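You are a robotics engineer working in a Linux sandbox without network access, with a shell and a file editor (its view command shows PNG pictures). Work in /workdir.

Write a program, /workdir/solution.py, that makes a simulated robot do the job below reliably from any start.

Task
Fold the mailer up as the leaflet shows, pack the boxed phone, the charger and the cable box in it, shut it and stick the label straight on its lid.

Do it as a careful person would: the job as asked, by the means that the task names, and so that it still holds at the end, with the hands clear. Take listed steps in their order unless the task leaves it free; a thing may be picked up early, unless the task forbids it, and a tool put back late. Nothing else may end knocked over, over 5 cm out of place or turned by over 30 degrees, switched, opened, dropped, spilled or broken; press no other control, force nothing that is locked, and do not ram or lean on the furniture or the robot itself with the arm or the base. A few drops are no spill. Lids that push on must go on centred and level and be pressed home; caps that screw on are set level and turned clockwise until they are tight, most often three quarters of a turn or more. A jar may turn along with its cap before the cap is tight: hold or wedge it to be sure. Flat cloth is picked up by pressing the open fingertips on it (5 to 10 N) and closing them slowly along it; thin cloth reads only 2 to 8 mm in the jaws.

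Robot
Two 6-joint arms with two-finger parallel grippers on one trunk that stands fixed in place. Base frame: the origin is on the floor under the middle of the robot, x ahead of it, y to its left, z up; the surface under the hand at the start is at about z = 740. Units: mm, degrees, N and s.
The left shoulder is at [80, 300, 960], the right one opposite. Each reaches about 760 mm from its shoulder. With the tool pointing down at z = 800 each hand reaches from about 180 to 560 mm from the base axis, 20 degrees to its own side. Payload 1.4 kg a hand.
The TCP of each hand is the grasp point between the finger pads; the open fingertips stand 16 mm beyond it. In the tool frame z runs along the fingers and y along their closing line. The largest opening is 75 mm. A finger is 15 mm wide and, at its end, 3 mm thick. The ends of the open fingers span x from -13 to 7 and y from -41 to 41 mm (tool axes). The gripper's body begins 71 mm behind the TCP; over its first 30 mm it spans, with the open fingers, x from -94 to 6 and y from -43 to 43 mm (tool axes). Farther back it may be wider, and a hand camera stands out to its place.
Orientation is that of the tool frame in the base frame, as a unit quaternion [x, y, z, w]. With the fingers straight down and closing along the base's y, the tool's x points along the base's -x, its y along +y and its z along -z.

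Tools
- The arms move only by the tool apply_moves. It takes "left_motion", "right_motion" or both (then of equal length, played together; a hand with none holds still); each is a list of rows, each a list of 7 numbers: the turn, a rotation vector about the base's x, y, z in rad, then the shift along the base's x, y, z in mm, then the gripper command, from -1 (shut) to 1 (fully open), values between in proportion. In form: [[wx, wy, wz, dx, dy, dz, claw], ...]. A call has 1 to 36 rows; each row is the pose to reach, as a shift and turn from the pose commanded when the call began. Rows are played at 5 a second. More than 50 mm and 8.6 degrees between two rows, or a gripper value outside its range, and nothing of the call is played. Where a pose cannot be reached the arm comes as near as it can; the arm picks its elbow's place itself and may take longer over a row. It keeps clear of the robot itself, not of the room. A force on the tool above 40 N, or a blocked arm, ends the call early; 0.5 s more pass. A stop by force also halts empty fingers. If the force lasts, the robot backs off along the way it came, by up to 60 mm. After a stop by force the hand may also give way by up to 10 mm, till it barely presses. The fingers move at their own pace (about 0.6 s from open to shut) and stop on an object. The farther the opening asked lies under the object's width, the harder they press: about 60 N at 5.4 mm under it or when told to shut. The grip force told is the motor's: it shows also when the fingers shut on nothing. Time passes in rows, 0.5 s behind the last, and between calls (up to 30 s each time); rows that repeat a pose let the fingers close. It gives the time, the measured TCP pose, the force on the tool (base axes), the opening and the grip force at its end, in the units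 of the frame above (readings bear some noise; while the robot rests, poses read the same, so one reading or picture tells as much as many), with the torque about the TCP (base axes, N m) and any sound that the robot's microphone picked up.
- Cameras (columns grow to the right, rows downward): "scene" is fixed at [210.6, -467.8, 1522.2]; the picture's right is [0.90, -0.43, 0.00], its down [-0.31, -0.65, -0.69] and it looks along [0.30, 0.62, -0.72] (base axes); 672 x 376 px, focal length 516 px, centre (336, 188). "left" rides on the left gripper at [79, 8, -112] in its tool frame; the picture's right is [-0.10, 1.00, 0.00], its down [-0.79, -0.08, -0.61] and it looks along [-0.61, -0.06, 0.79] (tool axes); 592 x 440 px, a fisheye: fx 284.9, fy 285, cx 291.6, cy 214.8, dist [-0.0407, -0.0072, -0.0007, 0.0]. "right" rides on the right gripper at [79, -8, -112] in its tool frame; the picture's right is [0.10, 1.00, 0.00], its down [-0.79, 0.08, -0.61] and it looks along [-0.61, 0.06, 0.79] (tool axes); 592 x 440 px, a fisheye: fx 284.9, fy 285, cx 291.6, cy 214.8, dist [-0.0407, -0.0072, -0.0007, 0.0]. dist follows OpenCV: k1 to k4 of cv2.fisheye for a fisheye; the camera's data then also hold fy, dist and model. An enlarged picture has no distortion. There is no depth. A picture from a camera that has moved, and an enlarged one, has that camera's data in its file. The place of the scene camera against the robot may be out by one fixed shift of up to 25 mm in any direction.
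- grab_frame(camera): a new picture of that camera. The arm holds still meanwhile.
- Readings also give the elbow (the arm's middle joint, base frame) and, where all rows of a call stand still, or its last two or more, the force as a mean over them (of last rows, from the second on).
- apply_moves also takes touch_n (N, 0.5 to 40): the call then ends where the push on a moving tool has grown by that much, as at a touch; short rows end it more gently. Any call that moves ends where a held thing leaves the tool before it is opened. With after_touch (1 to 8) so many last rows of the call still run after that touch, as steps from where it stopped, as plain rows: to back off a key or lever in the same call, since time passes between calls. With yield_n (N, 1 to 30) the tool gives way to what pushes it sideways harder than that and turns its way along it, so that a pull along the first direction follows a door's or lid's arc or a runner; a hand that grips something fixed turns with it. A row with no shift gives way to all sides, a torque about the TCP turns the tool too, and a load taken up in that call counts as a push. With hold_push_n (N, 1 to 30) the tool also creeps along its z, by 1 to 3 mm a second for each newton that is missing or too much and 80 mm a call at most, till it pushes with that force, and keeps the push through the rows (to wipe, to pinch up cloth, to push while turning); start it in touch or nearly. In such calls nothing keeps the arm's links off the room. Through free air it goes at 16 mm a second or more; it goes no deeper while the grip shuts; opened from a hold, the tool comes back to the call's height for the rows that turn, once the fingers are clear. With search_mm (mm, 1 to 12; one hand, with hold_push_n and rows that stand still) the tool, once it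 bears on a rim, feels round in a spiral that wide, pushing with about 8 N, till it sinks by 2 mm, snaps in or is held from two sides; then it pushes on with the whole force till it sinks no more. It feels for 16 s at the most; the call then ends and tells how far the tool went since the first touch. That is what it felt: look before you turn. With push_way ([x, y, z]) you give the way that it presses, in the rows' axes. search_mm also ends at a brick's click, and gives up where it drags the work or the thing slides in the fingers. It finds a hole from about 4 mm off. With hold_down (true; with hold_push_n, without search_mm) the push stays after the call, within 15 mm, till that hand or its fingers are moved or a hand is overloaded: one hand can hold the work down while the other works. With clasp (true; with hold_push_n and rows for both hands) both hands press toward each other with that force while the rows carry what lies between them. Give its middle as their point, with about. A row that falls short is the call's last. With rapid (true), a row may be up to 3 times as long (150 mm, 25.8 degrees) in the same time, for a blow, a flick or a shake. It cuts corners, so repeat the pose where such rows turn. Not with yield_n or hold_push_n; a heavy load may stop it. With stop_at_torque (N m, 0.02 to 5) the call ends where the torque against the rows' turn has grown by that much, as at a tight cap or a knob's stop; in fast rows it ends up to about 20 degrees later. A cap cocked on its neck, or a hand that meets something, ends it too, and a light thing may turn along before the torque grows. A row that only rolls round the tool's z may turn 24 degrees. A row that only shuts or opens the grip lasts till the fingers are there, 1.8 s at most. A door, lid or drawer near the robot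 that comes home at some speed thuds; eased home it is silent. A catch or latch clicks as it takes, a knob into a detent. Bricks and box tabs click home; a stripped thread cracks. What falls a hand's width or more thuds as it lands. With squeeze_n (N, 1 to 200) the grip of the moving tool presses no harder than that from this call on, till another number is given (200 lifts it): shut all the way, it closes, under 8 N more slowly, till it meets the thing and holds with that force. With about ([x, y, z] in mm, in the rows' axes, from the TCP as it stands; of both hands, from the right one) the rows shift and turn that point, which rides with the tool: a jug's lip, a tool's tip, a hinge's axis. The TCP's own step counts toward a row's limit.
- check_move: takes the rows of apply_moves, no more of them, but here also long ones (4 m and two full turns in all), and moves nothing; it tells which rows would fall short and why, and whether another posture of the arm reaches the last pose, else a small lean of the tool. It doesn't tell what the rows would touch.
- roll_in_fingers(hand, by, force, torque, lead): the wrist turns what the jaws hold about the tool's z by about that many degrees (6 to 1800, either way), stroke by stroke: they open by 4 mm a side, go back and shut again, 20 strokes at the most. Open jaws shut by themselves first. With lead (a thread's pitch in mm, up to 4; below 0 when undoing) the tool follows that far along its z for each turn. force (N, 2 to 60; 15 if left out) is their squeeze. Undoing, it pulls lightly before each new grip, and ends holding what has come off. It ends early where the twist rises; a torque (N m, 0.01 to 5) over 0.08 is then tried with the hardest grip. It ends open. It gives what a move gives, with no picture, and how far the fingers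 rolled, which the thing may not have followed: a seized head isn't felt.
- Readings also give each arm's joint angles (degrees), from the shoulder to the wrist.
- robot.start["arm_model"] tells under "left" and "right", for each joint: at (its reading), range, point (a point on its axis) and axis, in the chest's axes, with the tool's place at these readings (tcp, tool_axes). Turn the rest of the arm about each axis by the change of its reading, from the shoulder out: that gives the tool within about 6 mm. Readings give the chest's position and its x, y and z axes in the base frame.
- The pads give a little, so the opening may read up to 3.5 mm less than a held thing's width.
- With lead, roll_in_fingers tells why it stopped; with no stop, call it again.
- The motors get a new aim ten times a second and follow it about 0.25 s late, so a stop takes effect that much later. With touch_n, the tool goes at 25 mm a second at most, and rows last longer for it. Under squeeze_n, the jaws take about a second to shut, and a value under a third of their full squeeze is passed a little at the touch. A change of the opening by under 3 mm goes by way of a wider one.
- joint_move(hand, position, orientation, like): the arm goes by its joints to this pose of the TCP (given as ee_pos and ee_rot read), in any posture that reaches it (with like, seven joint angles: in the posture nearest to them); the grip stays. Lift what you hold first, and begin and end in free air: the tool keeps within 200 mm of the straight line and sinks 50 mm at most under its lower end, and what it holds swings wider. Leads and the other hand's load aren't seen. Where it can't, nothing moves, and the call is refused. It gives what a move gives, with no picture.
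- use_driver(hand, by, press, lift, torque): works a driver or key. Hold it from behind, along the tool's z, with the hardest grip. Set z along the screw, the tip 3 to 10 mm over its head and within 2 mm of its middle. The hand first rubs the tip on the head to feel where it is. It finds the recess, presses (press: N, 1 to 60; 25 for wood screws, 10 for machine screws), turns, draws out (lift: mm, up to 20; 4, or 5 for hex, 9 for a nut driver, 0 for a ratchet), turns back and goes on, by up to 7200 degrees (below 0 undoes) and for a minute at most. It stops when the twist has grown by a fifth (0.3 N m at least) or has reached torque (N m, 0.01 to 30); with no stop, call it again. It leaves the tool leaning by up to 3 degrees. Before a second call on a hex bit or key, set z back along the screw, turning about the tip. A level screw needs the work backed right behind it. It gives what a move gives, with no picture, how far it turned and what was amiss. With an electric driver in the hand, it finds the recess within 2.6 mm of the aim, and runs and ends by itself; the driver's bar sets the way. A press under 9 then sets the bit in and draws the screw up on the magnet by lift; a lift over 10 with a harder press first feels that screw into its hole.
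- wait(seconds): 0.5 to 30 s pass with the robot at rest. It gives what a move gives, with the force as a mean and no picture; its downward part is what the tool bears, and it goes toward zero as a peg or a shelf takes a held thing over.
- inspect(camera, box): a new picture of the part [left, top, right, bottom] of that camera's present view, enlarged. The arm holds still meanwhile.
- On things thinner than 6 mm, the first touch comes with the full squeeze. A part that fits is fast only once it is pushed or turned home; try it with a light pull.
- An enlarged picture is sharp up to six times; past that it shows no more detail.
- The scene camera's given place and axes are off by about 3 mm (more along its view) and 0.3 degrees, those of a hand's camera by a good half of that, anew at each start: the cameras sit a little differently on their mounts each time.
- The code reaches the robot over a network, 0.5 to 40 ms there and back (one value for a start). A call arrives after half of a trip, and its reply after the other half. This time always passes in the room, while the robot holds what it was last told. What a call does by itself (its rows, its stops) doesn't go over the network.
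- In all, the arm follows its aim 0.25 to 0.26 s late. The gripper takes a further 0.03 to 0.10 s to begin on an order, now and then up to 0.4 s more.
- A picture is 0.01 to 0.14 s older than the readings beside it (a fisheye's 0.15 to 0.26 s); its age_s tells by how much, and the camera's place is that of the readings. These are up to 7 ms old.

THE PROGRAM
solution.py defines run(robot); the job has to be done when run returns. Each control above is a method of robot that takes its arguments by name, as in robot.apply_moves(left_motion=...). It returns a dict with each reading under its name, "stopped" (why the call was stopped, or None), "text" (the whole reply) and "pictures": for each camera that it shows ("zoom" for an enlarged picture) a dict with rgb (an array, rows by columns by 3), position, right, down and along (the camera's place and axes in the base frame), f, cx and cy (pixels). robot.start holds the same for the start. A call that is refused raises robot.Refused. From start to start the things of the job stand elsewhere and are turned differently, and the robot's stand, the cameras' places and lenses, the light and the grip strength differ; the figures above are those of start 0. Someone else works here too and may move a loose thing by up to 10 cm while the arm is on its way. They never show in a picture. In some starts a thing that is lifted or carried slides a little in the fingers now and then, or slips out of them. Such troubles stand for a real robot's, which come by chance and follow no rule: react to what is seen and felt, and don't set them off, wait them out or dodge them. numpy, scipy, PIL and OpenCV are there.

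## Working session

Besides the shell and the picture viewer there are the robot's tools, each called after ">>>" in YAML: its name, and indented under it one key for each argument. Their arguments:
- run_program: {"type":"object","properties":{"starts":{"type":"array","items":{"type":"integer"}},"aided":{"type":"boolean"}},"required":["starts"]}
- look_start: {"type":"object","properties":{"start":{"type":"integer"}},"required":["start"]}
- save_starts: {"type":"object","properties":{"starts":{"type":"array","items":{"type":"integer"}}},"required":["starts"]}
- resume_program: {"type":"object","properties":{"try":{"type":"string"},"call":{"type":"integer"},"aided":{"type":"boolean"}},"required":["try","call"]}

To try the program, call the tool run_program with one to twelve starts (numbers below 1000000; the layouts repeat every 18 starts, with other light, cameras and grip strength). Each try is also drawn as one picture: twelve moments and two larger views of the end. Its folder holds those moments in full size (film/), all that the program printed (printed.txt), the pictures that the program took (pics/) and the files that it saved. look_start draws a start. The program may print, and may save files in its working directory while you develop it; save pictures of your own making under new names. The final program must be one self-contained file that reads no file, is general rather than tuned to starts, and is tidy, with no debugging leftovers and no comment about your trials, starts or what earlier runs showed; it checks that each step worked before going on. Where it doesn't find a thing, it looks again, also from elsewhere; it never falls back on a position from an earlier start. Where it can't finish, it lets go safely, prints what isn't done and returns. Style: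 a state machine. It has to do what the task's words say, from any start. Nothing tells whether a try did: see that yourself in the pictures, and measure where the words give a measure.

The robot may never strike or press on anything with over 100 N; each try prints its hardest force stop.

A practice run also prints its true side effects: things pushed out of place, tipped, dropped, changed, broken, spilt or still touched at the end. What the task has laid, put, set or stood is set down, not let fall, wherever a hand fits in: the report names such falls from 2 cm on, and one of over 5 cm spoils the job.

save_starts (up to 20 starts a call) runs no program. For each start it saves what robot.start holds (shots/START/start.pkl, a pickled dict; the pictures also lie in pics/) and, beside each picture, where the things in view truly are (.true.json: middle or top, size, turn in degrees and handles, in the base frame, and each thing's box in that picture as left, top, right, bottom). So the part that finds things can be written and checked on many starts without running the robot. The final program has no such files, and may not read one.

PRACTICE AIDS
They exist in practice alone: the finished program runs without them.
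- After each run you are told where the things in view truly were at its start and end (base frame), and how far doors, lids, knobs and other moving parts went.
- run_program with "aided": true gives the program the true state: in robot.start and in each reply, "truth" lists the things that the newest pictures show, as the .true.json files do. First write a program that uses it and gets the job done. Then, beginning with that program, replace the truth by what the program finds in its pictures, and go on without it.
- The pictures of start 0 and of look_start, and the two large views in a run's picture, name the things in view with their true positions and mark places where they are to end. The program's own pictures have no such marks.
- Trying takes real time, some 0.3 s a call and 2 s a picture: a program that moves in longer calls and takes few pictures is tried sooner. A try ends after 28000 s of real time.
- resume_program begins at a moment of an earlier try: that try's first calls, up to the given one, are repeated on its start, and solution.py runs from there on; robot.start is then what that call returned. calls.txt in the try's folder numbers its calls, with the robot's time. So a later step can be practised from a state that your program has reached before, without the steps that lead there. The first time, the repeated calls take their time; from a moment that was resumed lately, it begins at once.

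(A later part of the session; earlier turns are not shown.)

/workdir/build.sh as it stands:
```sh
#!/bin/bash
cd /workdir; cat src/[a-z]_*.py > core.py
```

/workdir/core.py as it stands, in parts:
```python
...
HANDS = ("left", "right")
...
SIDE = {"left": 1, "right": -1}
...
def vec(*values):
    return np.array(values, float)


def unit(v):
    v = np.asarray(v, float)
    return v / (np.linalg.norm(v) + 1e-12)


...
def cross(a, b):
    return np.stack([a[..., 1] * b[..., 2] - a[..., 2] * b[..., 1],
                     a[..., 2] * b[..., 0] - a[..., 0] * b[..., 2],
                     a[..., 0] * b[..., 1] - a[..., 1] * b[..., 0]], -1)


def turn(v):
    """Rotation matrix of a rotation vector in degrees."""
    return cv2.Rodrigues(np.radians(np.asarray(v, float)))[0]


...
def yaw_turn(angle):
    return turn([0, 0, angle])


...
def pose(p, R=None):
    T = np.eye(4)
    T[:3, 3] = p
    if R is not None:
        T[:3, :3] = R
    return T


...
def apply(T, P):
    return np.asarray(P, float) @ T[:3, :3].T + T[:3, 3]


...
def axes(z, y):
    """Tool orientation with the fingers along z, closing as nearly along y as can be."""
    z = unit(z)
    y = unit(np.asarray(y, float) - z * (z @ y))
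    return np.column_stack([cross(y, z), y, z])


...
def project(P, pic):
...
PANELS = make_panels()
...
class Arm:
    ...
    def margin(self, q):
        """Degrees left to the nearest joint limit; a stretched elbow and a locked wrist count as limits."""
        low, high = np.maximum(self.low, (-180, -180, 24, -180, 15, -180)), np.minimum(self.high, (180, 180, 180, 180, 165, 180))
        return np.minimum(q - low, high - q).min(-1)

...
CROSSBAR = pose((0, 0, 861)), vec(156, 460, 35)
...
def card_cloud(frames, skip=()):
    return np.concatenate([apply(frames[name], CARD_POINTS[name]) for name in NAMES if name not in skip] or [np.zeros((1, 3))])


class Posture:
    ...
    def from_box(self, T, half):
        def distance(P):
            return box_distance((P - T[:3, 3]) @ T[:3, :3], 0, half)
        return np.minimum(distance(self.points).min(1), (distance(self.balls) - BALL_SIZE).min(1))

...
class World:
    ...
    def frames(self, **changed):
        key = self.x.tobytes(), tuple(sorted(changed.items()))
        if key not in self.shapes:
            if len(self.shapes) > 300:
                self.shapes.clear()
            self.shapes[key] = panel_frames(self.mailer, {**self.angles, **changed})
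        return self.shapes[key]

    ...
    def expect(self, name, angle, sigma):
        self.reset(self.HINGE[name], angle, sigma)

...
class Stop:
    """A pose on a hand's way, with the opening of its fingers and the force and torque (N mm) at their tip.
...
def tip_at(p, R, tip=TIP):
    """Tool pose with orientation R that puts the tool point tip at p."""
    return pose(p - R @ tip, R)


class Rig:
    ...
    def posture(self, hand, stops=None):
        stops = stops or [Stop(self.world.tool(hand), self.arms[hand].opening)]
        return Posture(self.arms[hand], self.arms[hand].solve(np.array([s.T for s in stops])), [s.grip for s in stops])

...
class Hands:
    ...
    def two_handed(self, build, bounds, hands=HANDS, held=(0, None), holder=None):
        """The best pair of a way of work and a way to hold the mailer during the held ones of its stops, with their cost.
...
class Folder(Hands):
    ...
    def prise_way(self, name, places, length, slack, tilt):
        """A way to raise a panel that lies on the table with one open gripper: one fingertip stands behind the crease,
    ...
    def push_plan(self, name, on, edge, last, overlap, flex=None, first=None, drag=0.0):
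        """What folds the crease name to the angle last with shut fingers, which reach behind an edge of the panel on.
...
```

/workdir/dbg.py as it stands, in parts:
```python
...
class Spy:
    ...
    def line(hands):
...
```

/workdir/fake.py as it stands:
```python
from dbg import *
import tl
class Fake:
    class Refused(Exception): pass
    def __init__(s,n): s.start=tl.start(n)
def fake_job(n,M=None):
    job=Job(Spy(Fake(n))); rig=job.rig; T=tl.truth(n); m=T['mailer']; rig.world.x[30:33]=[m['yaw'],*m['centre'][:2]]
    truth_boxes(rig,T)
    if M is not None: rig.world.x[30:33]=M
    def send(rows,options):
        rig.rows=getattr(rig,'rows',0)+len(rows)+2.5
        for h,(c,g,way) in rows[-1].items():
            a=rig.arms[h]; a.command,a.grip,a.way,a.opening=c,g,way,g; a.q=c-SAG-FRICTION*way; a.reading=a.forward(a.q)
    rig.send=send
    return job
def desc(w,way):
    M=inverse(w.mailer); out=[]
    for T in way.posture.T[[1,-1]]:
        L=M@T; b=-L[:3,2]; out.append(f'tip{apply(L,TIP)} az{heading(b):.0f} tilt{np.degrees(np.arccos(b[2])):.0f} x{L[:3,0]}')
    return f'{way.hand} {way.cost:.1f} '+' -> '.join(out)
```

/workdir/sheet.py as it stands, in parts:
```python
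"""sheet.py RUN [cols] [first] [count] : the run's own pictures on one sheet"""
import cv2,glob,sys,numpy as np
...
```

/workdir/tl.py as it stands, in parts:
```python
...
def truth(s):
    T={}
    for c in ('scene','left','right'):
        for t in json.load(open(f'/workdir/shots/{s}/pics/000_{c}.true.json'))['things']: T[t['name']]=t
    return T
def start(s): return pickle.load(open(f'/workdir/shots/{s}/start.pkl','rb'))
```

View /workdir/tmp.png

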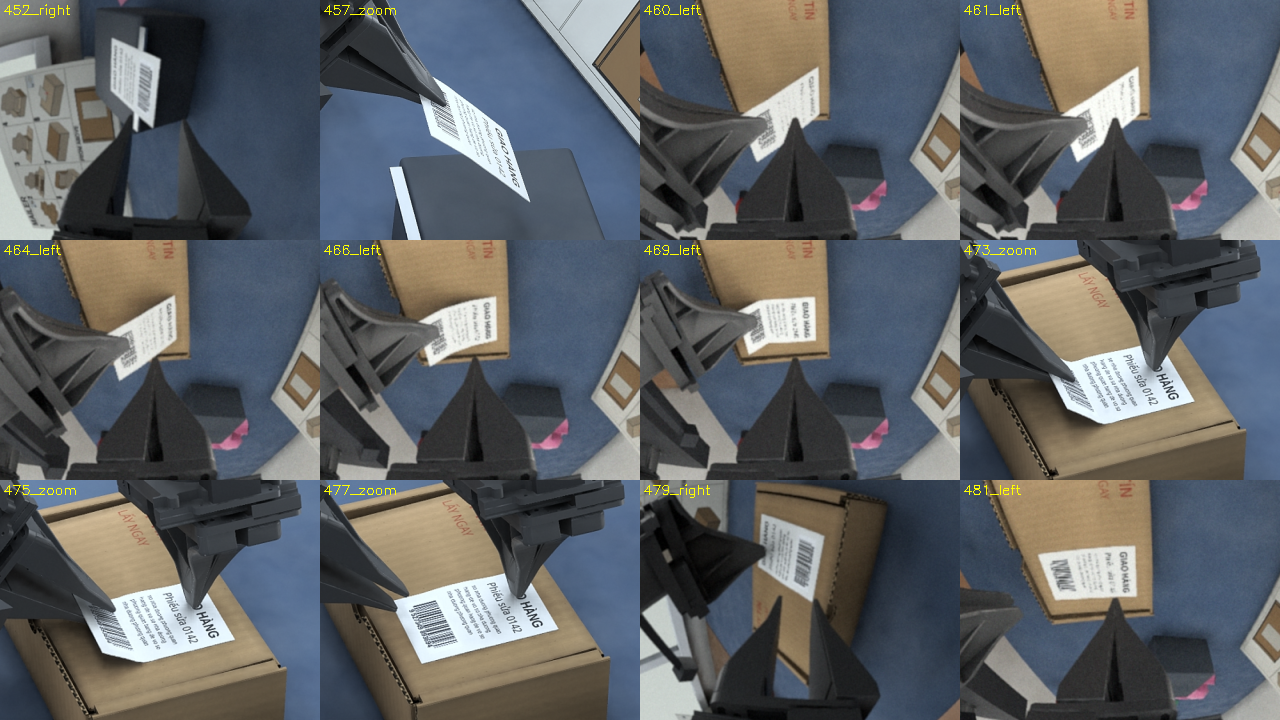

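```bash
cd /workdir
cat tl.py; cat > t_top.py <<'E'
from fake import *
S=0.36; X0,X1,Y0,Y1=60,900,-620,560
def px(P): P=np.atleast_2d(P); return np.column_stack([(Y1-P[:,1])*S,(X1-P[:,0])*S]).astype(np.int32)
ims=[]
for n in range(18):
    st=tl.start(n); pic=st['pictures']['scene']; T=tl.truth(n)
    g=np.mgrid[0:int((X1-X0)*S),0:int((Y1-Y0)*S)]; P=np.stack([X1-g[0]/S,Y1-g[1]/S,g[0]*0+740.],-1).reshape(-1,3)
    uv=project(P,pic).reshape(*g[0].shape,2).astype(np.float32); im=cv2.remap(pic['rgb'][...,::-1].copy(),uv[...,0],uv[...,1],cv2.INTER_LINEAR)
    m=T['mailer']; M=pose(m['centre'],yaw_turn(m['yaw']))
    for k,p in PANELS.items(): cv2.polylines(im,[px(apply(M,np.column_stack([p['poly'],0*p['poly'][:,0]])))],True,(0,255,0) if k!='front' else (0,0,255),1)
    job=fake_job(n)
    for k,(B,h) in job.rig.boxes.items():
        if k!='leaflet': cv2.polylines(im,[px(apply(B,vec((-1,-1,0),(1,-1,0),(1,1,0),(-1,1,0))*h))],True,(0,255,255),1)
    for x in range(200,900,200): cv2.line(im,(0,int((X1-x)*S)),(8,int((X1-x)*S)),(255,255,255))
    cv2.drawMarker(im,tuple(int(v) for v in px(vec(380,0,0))[0]),(255,0,255),0,8)
    cv2.putText(im,str(n),(10,18),0,.6,(255,255,255),2); ims.append(im)
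cv2.imwrite('tmp.png',np.vstack([np.hstack(ims[k:k+3]) for k in range(0,9,3)])); cv2.imwrite('tmp2.png',np.vstack([np.hstack(ims[k:k+3]) for k in range(9,18,3)]))
E
python t_top.py
```

```text
import json,cv2,numpy as np,pickle
def load(f):
    f=f[:-4] if f.endswith('.png') else f
    j={k:(np.array(x) if isinstance(x,list) else x) for k,x in json.load(open(f+'.json')).items()}; j['rgb']=cv2.imread(f+'.png')[...,::-1].copy(); return j
def truth(s):
    T={}
    for c in ('scene','left','right'):
        for t in json.load(open(f'/workdir/shots/{s}/pics/000_{c}.true.json'))['things']: T[t['name']]=t
    return T
def start(s): return pickle.load(open(f'/workdir/shots/{s}/start.pkl','rb'))
```

View /workdir/tmp.png

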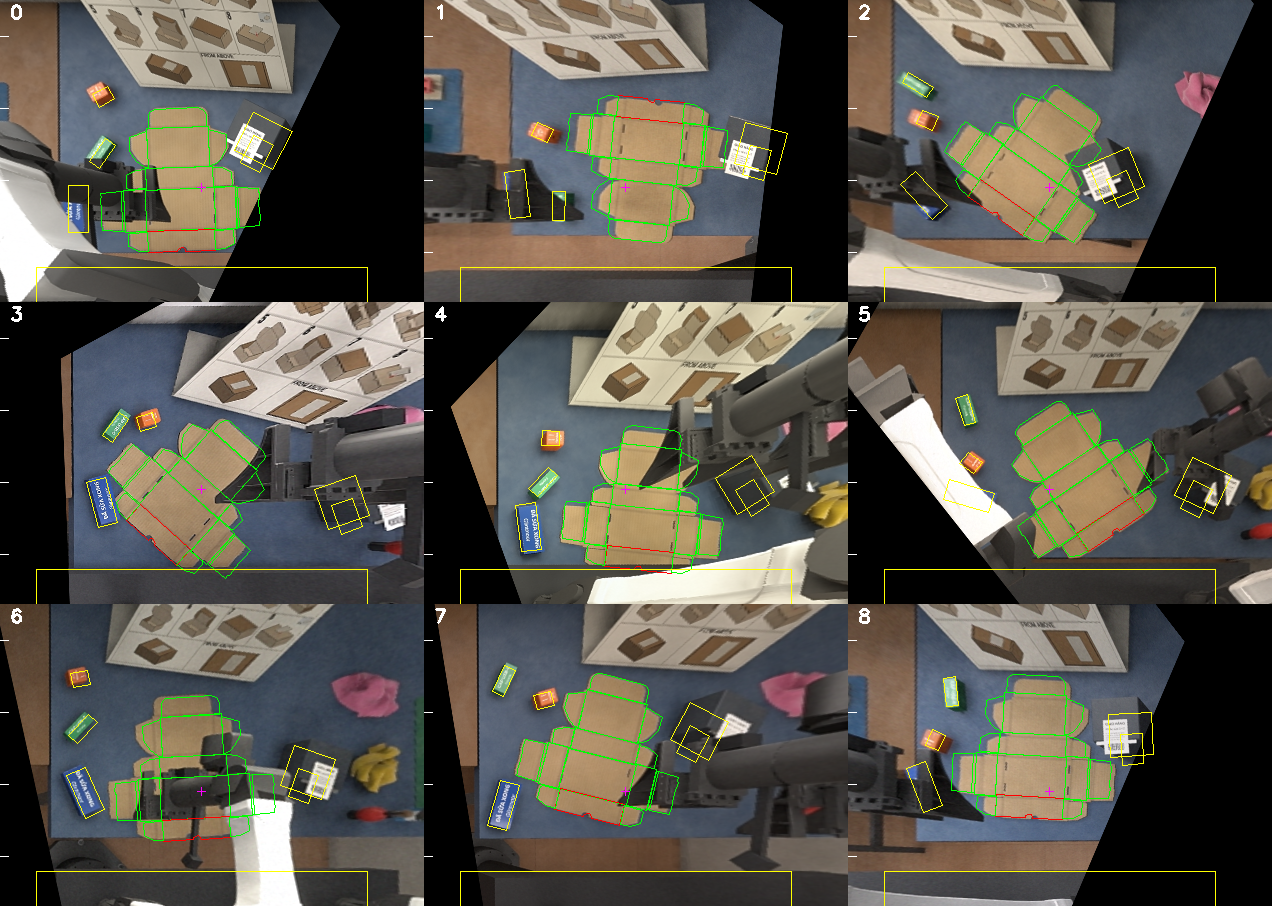

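View /workdir/tmp2.png

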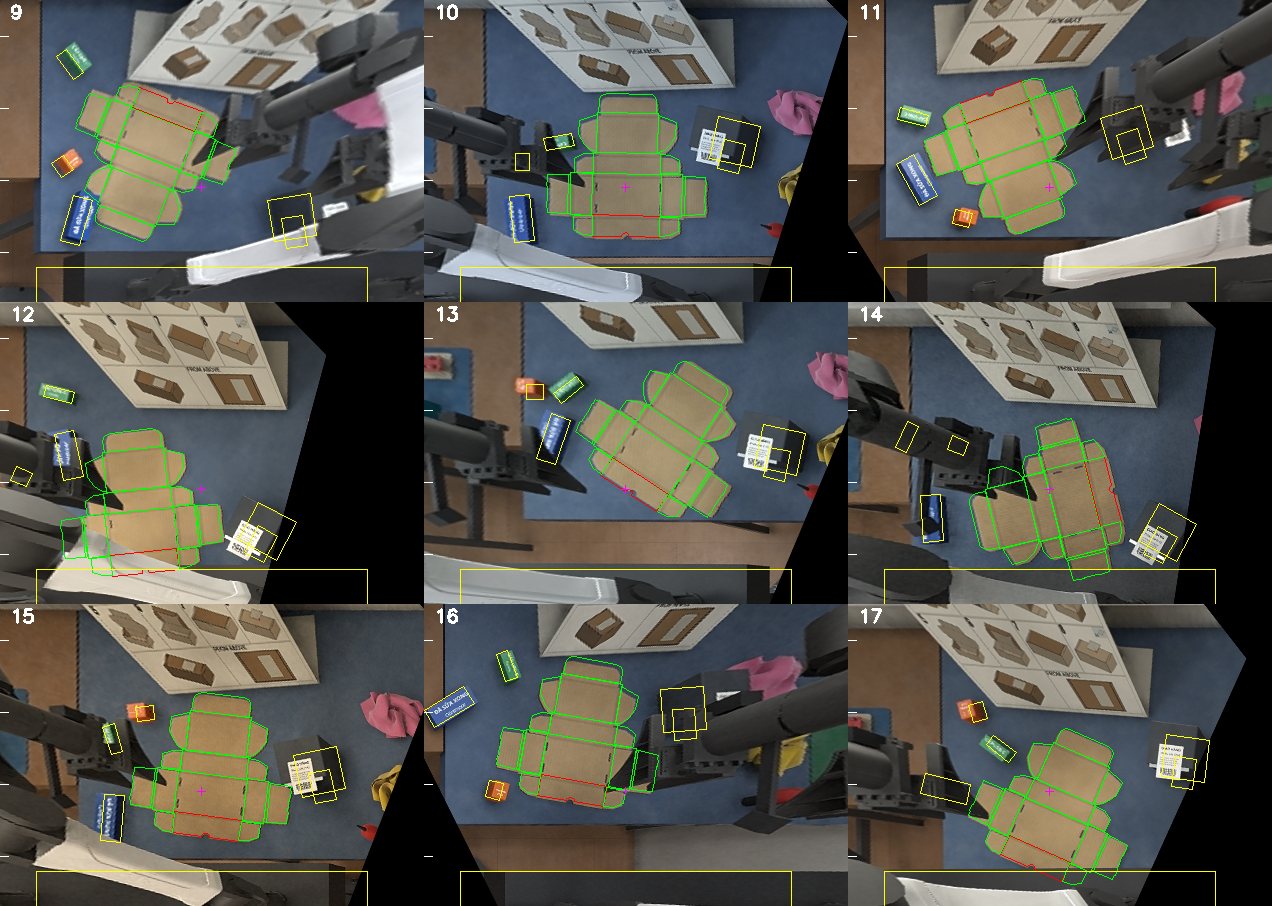

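```bash
cd /workdir
python - <<'E'
from core import *
for n in ('flap','front','lid'): print(n,PANELS[n]['poly'].round().tolist())
E
cat > t_open.py <<'E'
from fake import *
from multiprocessing import Pool
def one(M):
    job=fake_job(10,M); w=job.world; rig=job.rig; f=job.folder
    far=card_cloud(w.frames())[:,0].max(); rig.boxes={'crossbar':CROSSBAR,'leaflet':(pose(vec(far+25,0,740),turn([0,-50,0]))@pose((200,0,-10)),vec(200,300,10))}
    t=time.process_time(); a=f.prise_way('flap',[(-55,55)],51.7,5,15); w.expect('flap',6,1); b=f.prise_way('flap',[(-55,55)],51.7,5,38); w.expect('flap',16,1)
    out=f'{M} prise {a.hand[0]}{a.cost:.1f} {b.hand[0]}{b.cost:.1f}'
    for e in (((80,258),(76,272)),((-80,258),(-76,272)),((-55,280),(55,280))):
        c,work,hold=f.two_handed(*f.push_plan('back','flap',e,118,24,{'lid':12,'flap':6}))
        out+=f' | {c:.0f}'+(f' {work.hand[0]}{work.cost:.0f}' if work else '')
    return out+f' {time.process_time()-t:.0f}s'
if __name__=='__main__':
    Ms=[(-90,x,y) for x in (265,300,330,360) for y in (0,120)]+[(-130,320,60),(-114,272,0),(-56,340,-120),(14,352,-63),(84,510,-60),(69,514,127),(110,536,123),(90,550,0)]
    for o in Pool(2).imap(one,Ms): print(o,flush=True)
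E
OMP_NUM_THREADS=1 python t_open.py
```

```text
flap [[80.0, 228.0], [80.0, 258.0], [79.0, 267.0], [74.0, 274.0], [67.0, 279.0], [58.0, 280.0], [-58.0, 280.0], [-67.0, 279.0], [-74.0, 274.0], [-79.0, 267.0], [-80.0, 258.0], [-80.0, 228.0]]
front [[0.0, -106.0], [5.0, -107.0], [9.0, -111.0], [11.0, -116.0], [93.0, -116.0], [93.0, -58.0], [-93.0, -58.0], [-93.0, -116.0], [-11.0, -116.0], [-9.0, -111.0], [-5.0, -107.0], [-0.0, -106.0]]
lid [[85.0, 117.0], [85.0, 228.0], [-85.0, 228.0], [-85.0, 117.0]]
(-90, 265, 0) prise r1.8 l2.0 | 8 r3 | 7 l3 | 100 11s
(-90, 265, 120) prise l0.6 l0.6 | 8 r4 | 7 l3 | 322 l8 13s
(-90, 300, 0) prise l2.7 l2.8 | 7 r3 | 6 l3 | 100 8s
(-90, 300, 120) prise l0.6 l0.6 | 8 r3 | 8 l4 | 100 6s
(-90, 330, 0) prise l430.9 l430.9 | 8 r4 | 9 l4 | 100 9s
(-90, 330, 120) prise l7.8 l7.5 | 5 r3 | 7 l3 | 100 6s
(-90, 360, 0) prise l430.9 l430.9 | 8 r6 | 7 l5 | 100 6s
(-90, 360, 120) prise l430.9 l430.9 | 9 r7 | 6 l4 | 100 6s
(-130, 320, 60) prise r0.0 r0.0 | 3 r2 | 122 l9 | 4 r3 9s
(-114, 272, 0) prise r0.0 r0.0 | 6 r2 | 312 l4 | 4 r2 11s
(-56, 340, -120) prise l0.8 l0.8 | 100 | 4 l3 | 4 l3 7s
(14, 352, -63) prise l0.0 l0.0 | 7 l6 | 100 | 2 l2 6s
(84, 510, -60) prise r0.0 r0.0 | 100 | 100 | 100 4s
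(69, 514, 127) prise l0.0 l0.0 | 9 l7 | 100 | 9 l8 5s
(110, 536, 123) prise r0.0 l0.0 | 10 l6 | 153 l16 | 8 l3 8s
(90, 550, 0) prise r0.0 l0.5 | 100 | 15 r10 | 100 5s
```

```bash
cd /workdir && cat src/d_world.py; sed -n '/^def visible_edges/,/^def gripper_hulls/p' src/a_geom.py; grep -n "^def " src/a_geom.py | cut -c1-110 | tail -14
```

```text
# ---------------------------------------------------------------- what the pictures tell

class View:
    """A picture with the maps that edges are looked for in."""

    def __init__(self, camera, pic, hands, balls, q=None, way=None):
        self.camera, self.raw, self.q, self.way = camera, pic, q, way
        self.hands, self.balls = hands, balls
        self.rest = np.zeros(6)
        self.colour = cv2.GaussianBlur(pic["rgb"].astype(np.float32), (0, 0), 0.7)
        r, g, b = self.colour.transpose(2, 0, 1)
        total = r + g + b + 25
        hue = (g - b) / np.maximum(r - b, 4)
        card = (np.clip(((r - b) / total - 0.03) / 0.05, 0, 1) * np.clip((hue - 0.4) / 0.08, 0, 1)
                * np.clip((0.95 - hue) / 0.1, 0, 1) * np.clip((total - 110) / 40, 0, 1))
        warmth = (r - b) / 110 / np.sqrt(np.maximum(cv2.blur(total, (9, 9)), 100) / 400)
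        self.maps = np.dstack([np.sqrt(total / 400), warmth, card, self.unmasked()]).astype(np.float32)

    def unmasked(self):
        pic = self.raw
        mask = np.zeros(pic["rgb"].shape[:2], np.uint8)
        for T, opening in self.hands:
            for hull in gripper_hulls(opening):
                P = apply(T, hull)
                P = np.concatenate([p + (P - p) * f for p in P for f in (0.25, 0.5, 1)])
                P = P[(P - pic["position"]) @ pic["along"] > 5]
                if len(P) > 3:
                    cv2.fillConvexPoly(mask, cv2.convexHull(np.clip(project(P, pic), -3000, 3000).astype(np.int32)), 1)
        for centre, radius in self.balls:
            sight = unit(centre - pic["position"])
            across = unit(cross(sight, pic["down"]))
            P = centre + radius * np.array([across * c + cross(sight, across) * s for c, s, _ in map(polar, range(0, 360, 30))])
            if sight @ pic["along"] > 0.3:
                cv2.fillConvexPoly(mask, cv2.convexHull(np.clip(project(P, pic), -3000, 3000).astype(np.int32)), 1)
        free = 1 - cv2.dilate(mask, np.ones((7, 7), np.uint8))
        free[:2] = free[-2:] = free[:, :2] = free[:, -2:] = 0
        if "dist" in pic:
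            y, x = np.mgrid[:free.shape[0], :free.shape[1]]
            free[np.hypot(x - pic["cx"], y - pic["cy"]) > 0.98 * pic["f"]] = 0
        return free

    def sample(self, px):
        grid = px.astype(np.float32).reshape(-1, px.shape[-2], 2)
        return cv2.remap(self.maps, grid[..., 0], grid[..., 1], cv2.INTER_LINEAR).reshape(*px.shape[:-1], 4)

    def tip_mark(self, T):
        """How far, in the frame T of its shut gripper, the camera sits from its given place, by the fingertip's outline."""
        depth = np.arange(2, 22, 1.5)
        sides = [np.column_stack([np.full(len(depth), 6.5), s * (1.7 + 0.155 * depth), 16 - depth]) for s in (1, -1)]
        end = np.array([(6.5, y, 14.4) for y in (-0.6, -0.3, 0, 0.3, 0.6)])
        outward = np.concatenate([np.tile((0, s, 0), (len(depth), 1)) for s in (1, -1)] + [np.tile((0.5, 0, 0.9), (5, 1))])
        camera = apply(inverse(T), self.raw["position"])
        up = unit(cross(vec(0, 1, 0), TIP - camera))
        shifts = np.array([(0, y, 0) + up * h for y in np.arange(-4, 4.1, 0.2) for h in np.arange(-4, 4.1, 0.25)])
        colours = []
        for s in (1, -1):
            P = np.concatenate([*sides, end]) + 0.8 * s * outward - shifts[:, None]
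            px = project(apply(T, P.reshape(-1, 3)), self.raw).astype(np.float32).reshape(len(shifts), -1, 2)
            colours.append(cv2.remap(self.colour, px[..., 0], px[..., 1], cv2.INTER_LINEAR))
        body = project(apply(T, [(6.5, y, -14) for y in (-3, 3)]), self.raw).astype(int)
        grey = self.colour[body[:, 1], body[:, 0]].mean(0)
        contrast = np.linalg.norm(colours[0] - grey, axis=-1) - np.linalg.norm(colours[1] - grey, axis=-1)
        score = contrast[:, :-5].mean(1) + 0.5 * contrast[:, -5:].mean(1)
        return shifts[np.argmax(score)] if contrast[np.argmax(score), -5:].mean() > 30 else None

    def edge_strength(self, pic, Q, X, kind, reach):
        """Across each edge point: offsets in pixels, the strength of an edge there, usable or not, pixels per mm."""
        p = project(Q, pic)
        n = 2 * (project(Q + 0.5 * X, pic) - p)
        scale = np.linalg.norm(n, axis=1) + 1e-9
        t = np.arange(-reach - 4, reach + 4.01, 0.5)
        m = self.sample(p[:, None] + (n / scale[:, None])[:, None] * t[None, :, None])
        count = len(t) - 16

        def at(d, channel):
            return m[:, 8 + d:8 + d + count, channel]
        light, warm, beyond = at(-2, 0) - at(2, 0), at(-2, 1) - at(2, 1), at(8, 2)
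        free = np.minimum(np.minimum(at(-6, 3), at(6, 3)), at(0, 3)) > 0.99
        outline = (np.maximum(warm, 0) + 0.5 * np.maximum(light, 0) + 0.3 * np.maximum(-light, 0) * (1 - beyond)) * (1 - 0.6 * beyond)
        strength = np.where(kind[:, None] == AGAINST_ROOM, outline, 1.5 * np.hypot(light, 0.5 * warm))
        return t[8:8 + count], strength * (0.1 + 0.9 * at(-6, 2)) * free, free[:, count // 2], scale


class World:
    """Kalman filter over the arms' joint offsets (a lasting part and one that changes with the posture),
    the scene camera's mount, the mailer's place and its hinge angles."""

    OFFSET = {"left": slice(0, 6), "right": slice(12, 18)}
    LOCAL = {"left": slice(6, 12), "right": slice(18, 24)}
    SCENE = slice(24, 30)
    MAILER = slice(30, 34)                                  # yaw, x, y, height of the table
    HINGE = {name: 34 + k for k, name in enumerate(HINGES)}
    SIZE = 34 + len(HINGES)
    LOCAL_SIGMA = vec(0.15, 0.17, 0.22, 0.4, 0.4, 0.4)
    HAND_SCATTER = vec(0.1, 0.1, 0.1, 0.3, 0.3, 0.3)        # of a hand's camera about its calibrated pose

    def __init__(self, arms):
        self.arms, self.shapes = arms, {}
        self.x = np.zeros(self.SIZE)
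        self.x[33] = 740.0
        self.tip_marks = {hand: [] for hand in HANDS}       # shifts of a hand's camera on its mount, one a picture
        arm = [0.8, 0.8, 1.2, 2.5, 2.5, 2.5, *self.LOCAL_SIGMA]
        self.P = np.diag(vec(*arm, *arm, 0.3, 0.3, 0.3, 14, 14, 14, 5, 20, 20, 1, *[0.05] * len(HINGES)) ** 2)

    @property
    def table(self):
        return self.x[33]

    @property
    def mailer(self):
        return pose(self.x[31:34] + HALF_CARD * UP, yaw_turn(self.x[30]))

    @property
    def angles(self):
        return {name: self.x[k] for name, k in self.HINGE.items()}

    def frames(self, **changed):
        key = self.x.tobytes(), tuple(sorted(changed.items()))
        if key not in self.shapes:
            if len(self.shapes) > 300:
                self.shapes.clear()
            self.shapes[key] = panel_frames(self.mailer, {**self.angles, **changed})
        return self.shapes[key]

    def doubt(self, name):
        return np.sqrt(self.P[self.HINGE[name], self.HINGE[name]])

    def reset(self, k, value, sigma):
        self.x[k] = value
        self.P[k, :] = self.P[:, k] = 0
        self.P[k, k] = sigma ** 2

    def expect(self, name, angle, sigma):
        self.reset(self.HINGE[name], angle, sigma)

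    def loosen(self, turn_sigma, shift_sigma):
        """The mailer may have moved by about this much."""
        self.P[[30, 31, 32], [30, 31, 32]] += vec(turn_sigma, shift_sigma, shift_sigma) ** 2

    def offset(self, hand):
        return self.x[self.OFFSET[hand]] + self.x[self.LOCAL[hand]]

    def drift(self, hand, degrees):
        """An arm's joints have moved so far: what was known of its local offsets fades."""
        local, kept = self.LOCAL[hand], np.exp(-degrees / 70 - 0.03)
        self.x[local] *= kept
        self.P[local, :] *= kept
        self.P[:, local] *= kept
        self.P[local, local] += np.diag((1 - kept ** 2) * self.LOCAL_SIGMA ** 2)

    def true_joints(self, hand, q, way):
        return q + self.offset(hand) - LASH * way

    def tool(self, hand):
        arm = self.arms[hand]
        return self.correction(hand, arm.q, arm.way) @ arm.reading

    def correction(self, hand, q, way):
        arm = self.arms[hand]
        return arm.forward(self.true_joints(hand, q, way)) @ inverse(arm.forward(q))

    def placed(self, view):
        """The picture with its camera's best known place, the point it turns about, and how the state moves it."""
        J = np.zeros((6, self.SIZE))
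        if view.camera == "scene":
            J[:, self.SCENE] = np.eye(6)
            return moved(view.raw, twist(self.x[self.SCENE], view.raw["position"])), view.raw["position"], J
        arm, q = self.arms[view.camera], self.true_joints(view.camera, view.q, view.way)
        T = arm.forward(q)
        mount = np.median(self.tip_marks[view.camera] or [np.zeros(3)], 0)
        J[:, self.OFFSET[view.camera]] = J[:, self.LOCAL[view.camera]] = arm.jacobian(q, T[:3, 3])
        return moved(view.raw, twist(view.rest, T[:3, 3]) @ T @ pose(mount) @ inverse(arm.forward(view.q))), T[:3, 3], J

    def pic(self, view):
        return self.placed(view)[0]

    def support(self, views, frames, panels=None, reach=1.5):
        """How well the pictures show the edges of these panels: above 0 for each point with an edge, below without."""
        total = 0.0
        for view in views:
            pic = self.pic(view)
            _, Q, X, kind = visible_edges(frames, pic["position"], panels)
            if len(Q):
                _, strength, free, _ = view.edge_strength(pic, Q, X, kind, reach)
                full = np.where(kind == AGAINST_ROOM, 0.3, 0.15)
                total += ((np.minimum(strength.max(1) / full, 1) - 0.35) * np.where(kind == AGAINST_ROOM, 1, 0.6) * free).sum()
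        return total

    def scan(self, views, name, low, high, step=3.0, panels=None):
        """Set a hinge to the angle within low..high that the pictures support best."""
        tried = np.arange(low, high + 0.1, step)
        panels = PANELS[name]["carries"] if panels is None else panels
        scores = [self.support(views, self.frames(**{name: a}), panels, 2.0) for a in tried]
        best = int(np.argmax(scores))
        if scores[best] > 1.5:
            self.expect(name, tried[best], 2 * step)
        return scores[best]

    def aim(self, view, span):
        """Turn a picture's camera by up to span degrees so that the mailer's outline comes to lie on the card's."""
        pic, centre, _ = self.placed(view)
        _, Q, X, kind = visible_edges(self.frames(), pic["position"])
        Q, X = Q[kind == AGAINST_ROOM][::2], X[kind == AGAINST_ROOM][::2]
        if len(Q) < 10:
            return
        for step, extent in ((1.0, span), (0.4, 1.0)):
            pic = self.pic(view)
            grid = np.arange(-extent, extent + 0.01, step)
            tried = np.array([pic["right"] * a + pic["down"] * b + pic["along"] * c
                              for a in grid for b in grid for c in (-extent / 2, 0, extent / 2)])
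            width = np.linalg.norm(Q - pic["position"], axis=1)[:, None] * np.radians(step) * 1.2
            turns = Rotation.from_rotvec(-np.radians(tried)).as_matrix()
            P = np.einsum("kij,nj->kni", turns, np.concatenate([Q - X * width, Q + X * width]) - centre) + centre
            m = view.sample(project(P.reshape(-1, 3), pic).reshape(len(tried), -1, 2))
            within, beyond = m[:, :len(Q)], m[:, len(Q):]
            score = ((within[..., 2] - beyond[..., 2]) * within[..., 3] * beyond[..., 3]).sum(1)
            view.rest[:3] += tried[np.argmax(score - 0.02 * len(Q) * (np.linalg.norm(tried, axis=1) / span) ** 2)]

    def edge_equations(self, views, reach):
        """For each usable edge point: how the unknowns move it, its offset from the edge found, its weight, its panel."""
        frames, parts = self.frames(), []
        for i, view in enumerate(views):
            pic, centre, by_state = self.placed(view)
            panel, Q, X, kind = visible_edges(frames, pic["position"])
            if not len(Q):
                continue
            t, strength, free, scale = view.edge_strength(pic, Q, X, kind, reach)
            peak = np.zeros(strength.shape, bool)
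            peak[:, 1:-1] = (strength[:, 1:-1] >= strength[:, :-2]) & (strength[:, 1:-1] > strength[:, 2:])
            score = np.minimum(strength, 0.5) * peak * np.exp(-0.72 * (t / reach) ** 2)
            rows, j = np.arange(len(Q)), np.clip(score.argmax(1), 1, len(t) - 2)
            before, at, after = strength[rows, j - 1], strength[rows, j], strength[rows, j + 1]
            offset = t[j] + 0.25 * np.clip((before - after) / np.minimum(before - 2 * at + after, -1e-6), -1, 1)
            weight = np.clip((score[rows, j] > 0) * (at - 0.03) / 0.15, 0, 1) * np.where(kind == AGAINST_ROOM, 1, 0.35)
            G = X * scale[:, None]
            by_camera = -np.hstack([np.radians(cross(Q - centre, G)), G])
            J = np.zeros((len(Q), self.SIZE + 6 * len(views)))
            J[:, :self.SIZE] = by_camera @ by_state
            J[:, self.SIZE + 6 * i:self.SIZE + 6 * i + 6] = by_camera
            J[:, self.MAILER] = np.column_stack([np.radians(cross(Q - frames["base"][:3, 3], G)[:, 2]), G])
            for name, k in self.HINGE.items():
                carried, F = np.isin(panel, PANELS[name]["carries"]), frames[name]
                swing = cross(F[:3, :3] @ PANELS[name]["axis"], Q[carried] - apply(F, PANELS[name]["hinge"]))
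                J[carried, k] = np.radians((swing * G[carried]).sum(1))
            parts.append((J[free], offset[free], weight[free], panel[free]))
        return [np.concatenate(part) for part in zip(*parts)]

    def fit(self, views, reaches=(8, 5, 3, 2, 2), scatter=1.0):
        """Update the state from the mailer's edges in the views. Returns the edge points found and looked for, by panel."""
        sigma = np.concatenate([self.HAND_SCATTER * (scatter if v.camera != "scene" else 1e-3) for v in views])
        size = self.SIZE + len(sigma)
        prior = np.zeros((size, size))
        prior[:self.SIZE, :self.SIZE] = np.linalg.inv(self.P)
        prior[self.SIZE:, self.SIZE:] = np.diag(sigma ** -2.0)
        mean = np.concatenate([self.x, np.zeros(len(sigma))])
        found = sought = np.zeros(len(NAMES), int)
        A = prior
        for reach in reaches:
            equations = self.edge_equations(views, reach)
            if not equations:
                break
            J, offset, weight, panel = equations
            x = np.concatenate([self.x] + [v.rest for v in views])
            step = np.zeros(size)
            for width in (0.7 * reach, 0.4 * reach, 0.3 * reach, max(0.6, 0.2 * reach)):
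                W = weight / (1 + ((offset - J @ step) / width) ** 2) / (1.2 + 0.3 * width) ** 2
                A = J.T @ (J * W[:, None]) + prior
                step = np.linalg.solve(A, J.T @ (W * offset) - prior @ (x - mean))
            x += step
            self.x = x[:self.SIZE]
            for view, rest in zip(views, x[self.SIZE:].reshape(-1, 6)):
                view.rest = rest
            good = (weight > 0.05) & (np.abs(offset - J @ step) < 1.3)
            found, sought = np.bincount(panel[good], minlength=len(NAMES)), np.bincount(panel, minlength=len(NAMES))
        self.P = np.linalg.inv(A)[:self.SIZE, :self.SIZE]
        self.P = (self.P + self.P.T) / 2
        return found, sought

def visible_edges(frames, eye, panels=None):
    """Edge points seen from eye: their panel, place, way out across the line of sight, and kind."""
    pick = np.ones(len(EDGE_AT), bool) if panels is None else np.isin(EDGE_PANEL, panels)
    panel, across = EDGE_PANEL[pick], EDGE_ACROSS[pick]
    M = np.array([frames[name] for name in NAMES])
    R = M[panel, :3, :3]
    P = np.einsum("nij,nj->ni", R, EDGE_AT[pick]) + M[panel, :3, 3]
    out, normal = np.einsum("nij,nj->ni", R, EDGE_OUT[pick]), R[:, :, 2]
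    distance = np.linalg.norm(eye - P, axis=1)
    sight = (eye - P) / distance[:, None]
    X = cross(cross(normal, out), sight)
    X *= (np.sign((X * out).sum(1)) / (np.linalg.norm(X, axis=1) + 1e-9))[:, None]
    normal2 = M[np.maximum(across, 0), :3, 2]
    facing, facing2, bend = (normal * sight).sum(1), (normal2 * sight).sum(1), (normal * normal2).sum(1)
    rim = (across >= 0) & (facing * facing2 < 0)
    fold = (across >= 0) & ~rim
    mitre = np.where(facing > 0, np.maximum(1 + bend, 0.5), np.sqrt(2 + 2 * bend + 1e-6))
    lift = np.where(fold[:, None], (normal + normal2) / mitre[:, None], normal) * np.sign(facing)[:, None]
    Q = P + HALF_CARD * np.where(rim[:, None], X, lift)
    Q += X * (0.23 * (across < 0) * np.maximum((out * sight).sum(1), 0))[:, None]
    both = np.abs([facing, facing2])
    keep = (np.where(rim, both.max(0), np.where(fold, both.min(0), both[0])) > 0.12) & ~(fold & (bend > 0.8))
    panel, across, Q, X, fold, distance = (a[keep] for a in (panel, across, Q, X, fold, distance))
    count = len(Q)
    meets = cast(frames, eye, np.concatenate([Q + 2 * X, Q - X])).reshape(len(NAMES), 2, count)
    meets[panel, :, np.arange(count)] = np.inf
    meets[np.where(across >= 0, across, panel), :, np.arange(count)] = np.inf
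    seen = ~((meets - 1) * distance < -4).any((0, 1))
    kind = np.where(fold, CREASE, np.where(np.isfinite(meets[:, 0]).any(0) & (across != SLOT), AGAINST_CARD, AGAINST_ROOM))
    return panel[seen], Q[seen], X[seen], kind[seen]


def gripper_hulls(opening):
86:def blend(A, B, f):
90:def gap(A, B):
96:def axes(z, y):
103:def inside(poly, Q):
111:def project(P, pic):
123:def rays(px, pic):
136:def on_plane(px, pic, z):
141:def moved(pic, D):
155:def make_panels():
201:def edge_samples(step=5.0):
226:def panel_frames(T, angles):
235:def cast(frames, eye, P):
250:def visible_edges(frames, eye, panels=None):
282:def gripper_hulls(opening):
```

```bash
cd /workdir
python - <<'E'
import tl,numpy as np
for n in range(18):
    s=tl.start(n); print(n,np.round(s['left_ee_pos']),np.round(s['right_ee_pos']),np.round(s['pictures']['scene']['position']),round(s['pictures']['scene']['f']))
E
cat > src/f_eyes.py <<'E'

# ---------------------------------------------------------------- finding things

LENS = vec(79, 0, -112)                             # a hand's camera in its tool frame
CLEAR_SIGHT = unit(vec(-0.33, 0, 1))                # the way it looks past the fingers


def looking(eye, target, up):
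    """Tool pose from which the camera at eye sees a target past the fingers, with the picture's top toward up."""
    sight = unit(target - eye)
    return tip_at(eye, axes(sight, cross(sight, up)) @ axes(CLEAR_SIGHT, (0, 1, 0)).T, LENS)
E
./build.sh; cat > t_look.py <<'E'
from fake import *
job=fake_job(0); rig=job.rig
for eye,tg,up in (((230,170,1120),(400,90,740),(-1,0,0)),((290,280,1100),(520,300,740),(-1,0,0)),((250,290,1080),(300,300,740),(-1,0.3,0))):
    for h in HANDS:
        m=vec(1,SIDE[h],1); T=looking(m*eye,m*tg,m*up); P=rig.posture(h,[Stop(T)]); print(h,T[:3,3],P.q,rig.arms[h].margin(P.q),P.from_box(*CROSSBAR))
E
python t_look.py
```

```text
0 [366. 307. 954.] [272. -15. 955.] [ 211. -468. 1522.] 516
1 [312. 119. 954.] [ 311. -120.  955.] [ 334. -788. 1327.] 494
2 [ 197.  521. 1000.] [269. -27. 956.] [  79. -887. 1518.] 516
3 [ 322.  232. 1016.] [319. -97. 956.] [ 299.  725. 1355.] 516
4 [289. 168. 985.] [322. -82. 955.] [  75.  669. 1366.] 513
5 [ 269.  454. 1017.] [ 306. -133.  955.] [  40.  458. 1668.] 516
6 [294. 265. 982.] [ 293. -408.  953.] [ 264.  833. 1829.] 508
7 [327. 223. 975.] [268. -34. 956.] [ 303.  792. 1409.] 413
8 [ 318.  236. 1015.] [269. -29. 956.] [ 189. -630. 1324.] 516
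9 [ 303.  305. 1028.] [269. -29. 955.] [-114. 1336. 1871.] 516
10 [322. 232. 954.] [323. -83. 956.] [  77. -967. 1591.] 516
11 [ 297.  263. 1009.] [270. -47. 954.] [ -52.  980. 1505.] 516
12 [330. 352. 954.] [268.  44. 957.] [ 134. -582. 1416.] 451
13 [266. 462. 975.] [ 305. -133.  955.] [  101. -1090.  1537.] 516
14 [314. 241. 980.] [ 317. -103.  955.] [ 186. -678. 1464.] 397
15 [299. 150. 980.] [320. -93. 955.] [  30. -956. 1624.] 516
16 [323. 272. 954.] [270. -36. 955.] [ 176.  856. 1350.] 489
17 [378. 214. 955.] [256. -86. 997.] [ 137. -680. 1426.] 487
left [ 319.2  148.6 1018.1] [[22.1  6.1 89.8 74.6 81.1 23.4]] [13.4] [108.4]
right [ 319.2 -148.6 1018.1] [[22.   6.1 89.8 74.6 81.1 23.3]] [13.4] [108.4]
left [ 394.2  284.9 1011.1] [[ 4.2 10.7 85.  70.3 94.1  3.3]] [17.7] [107.3]
right [ 394.2 -284.9 1011.1] [[ 4.2 10.7 85.  70.2 94.1  3.3]] [17.8] [107.3]
left [306.9 282.1 955.5] [[ 9.  13.5 97.8 78.8 95.4 -6.9]] [9.2] [106.4]
right [ 306.9 -282.1  955.5] [[ 8.9 13.5 97.8 78.8 95.4 -6.9]] [9.2] [106.4]
```

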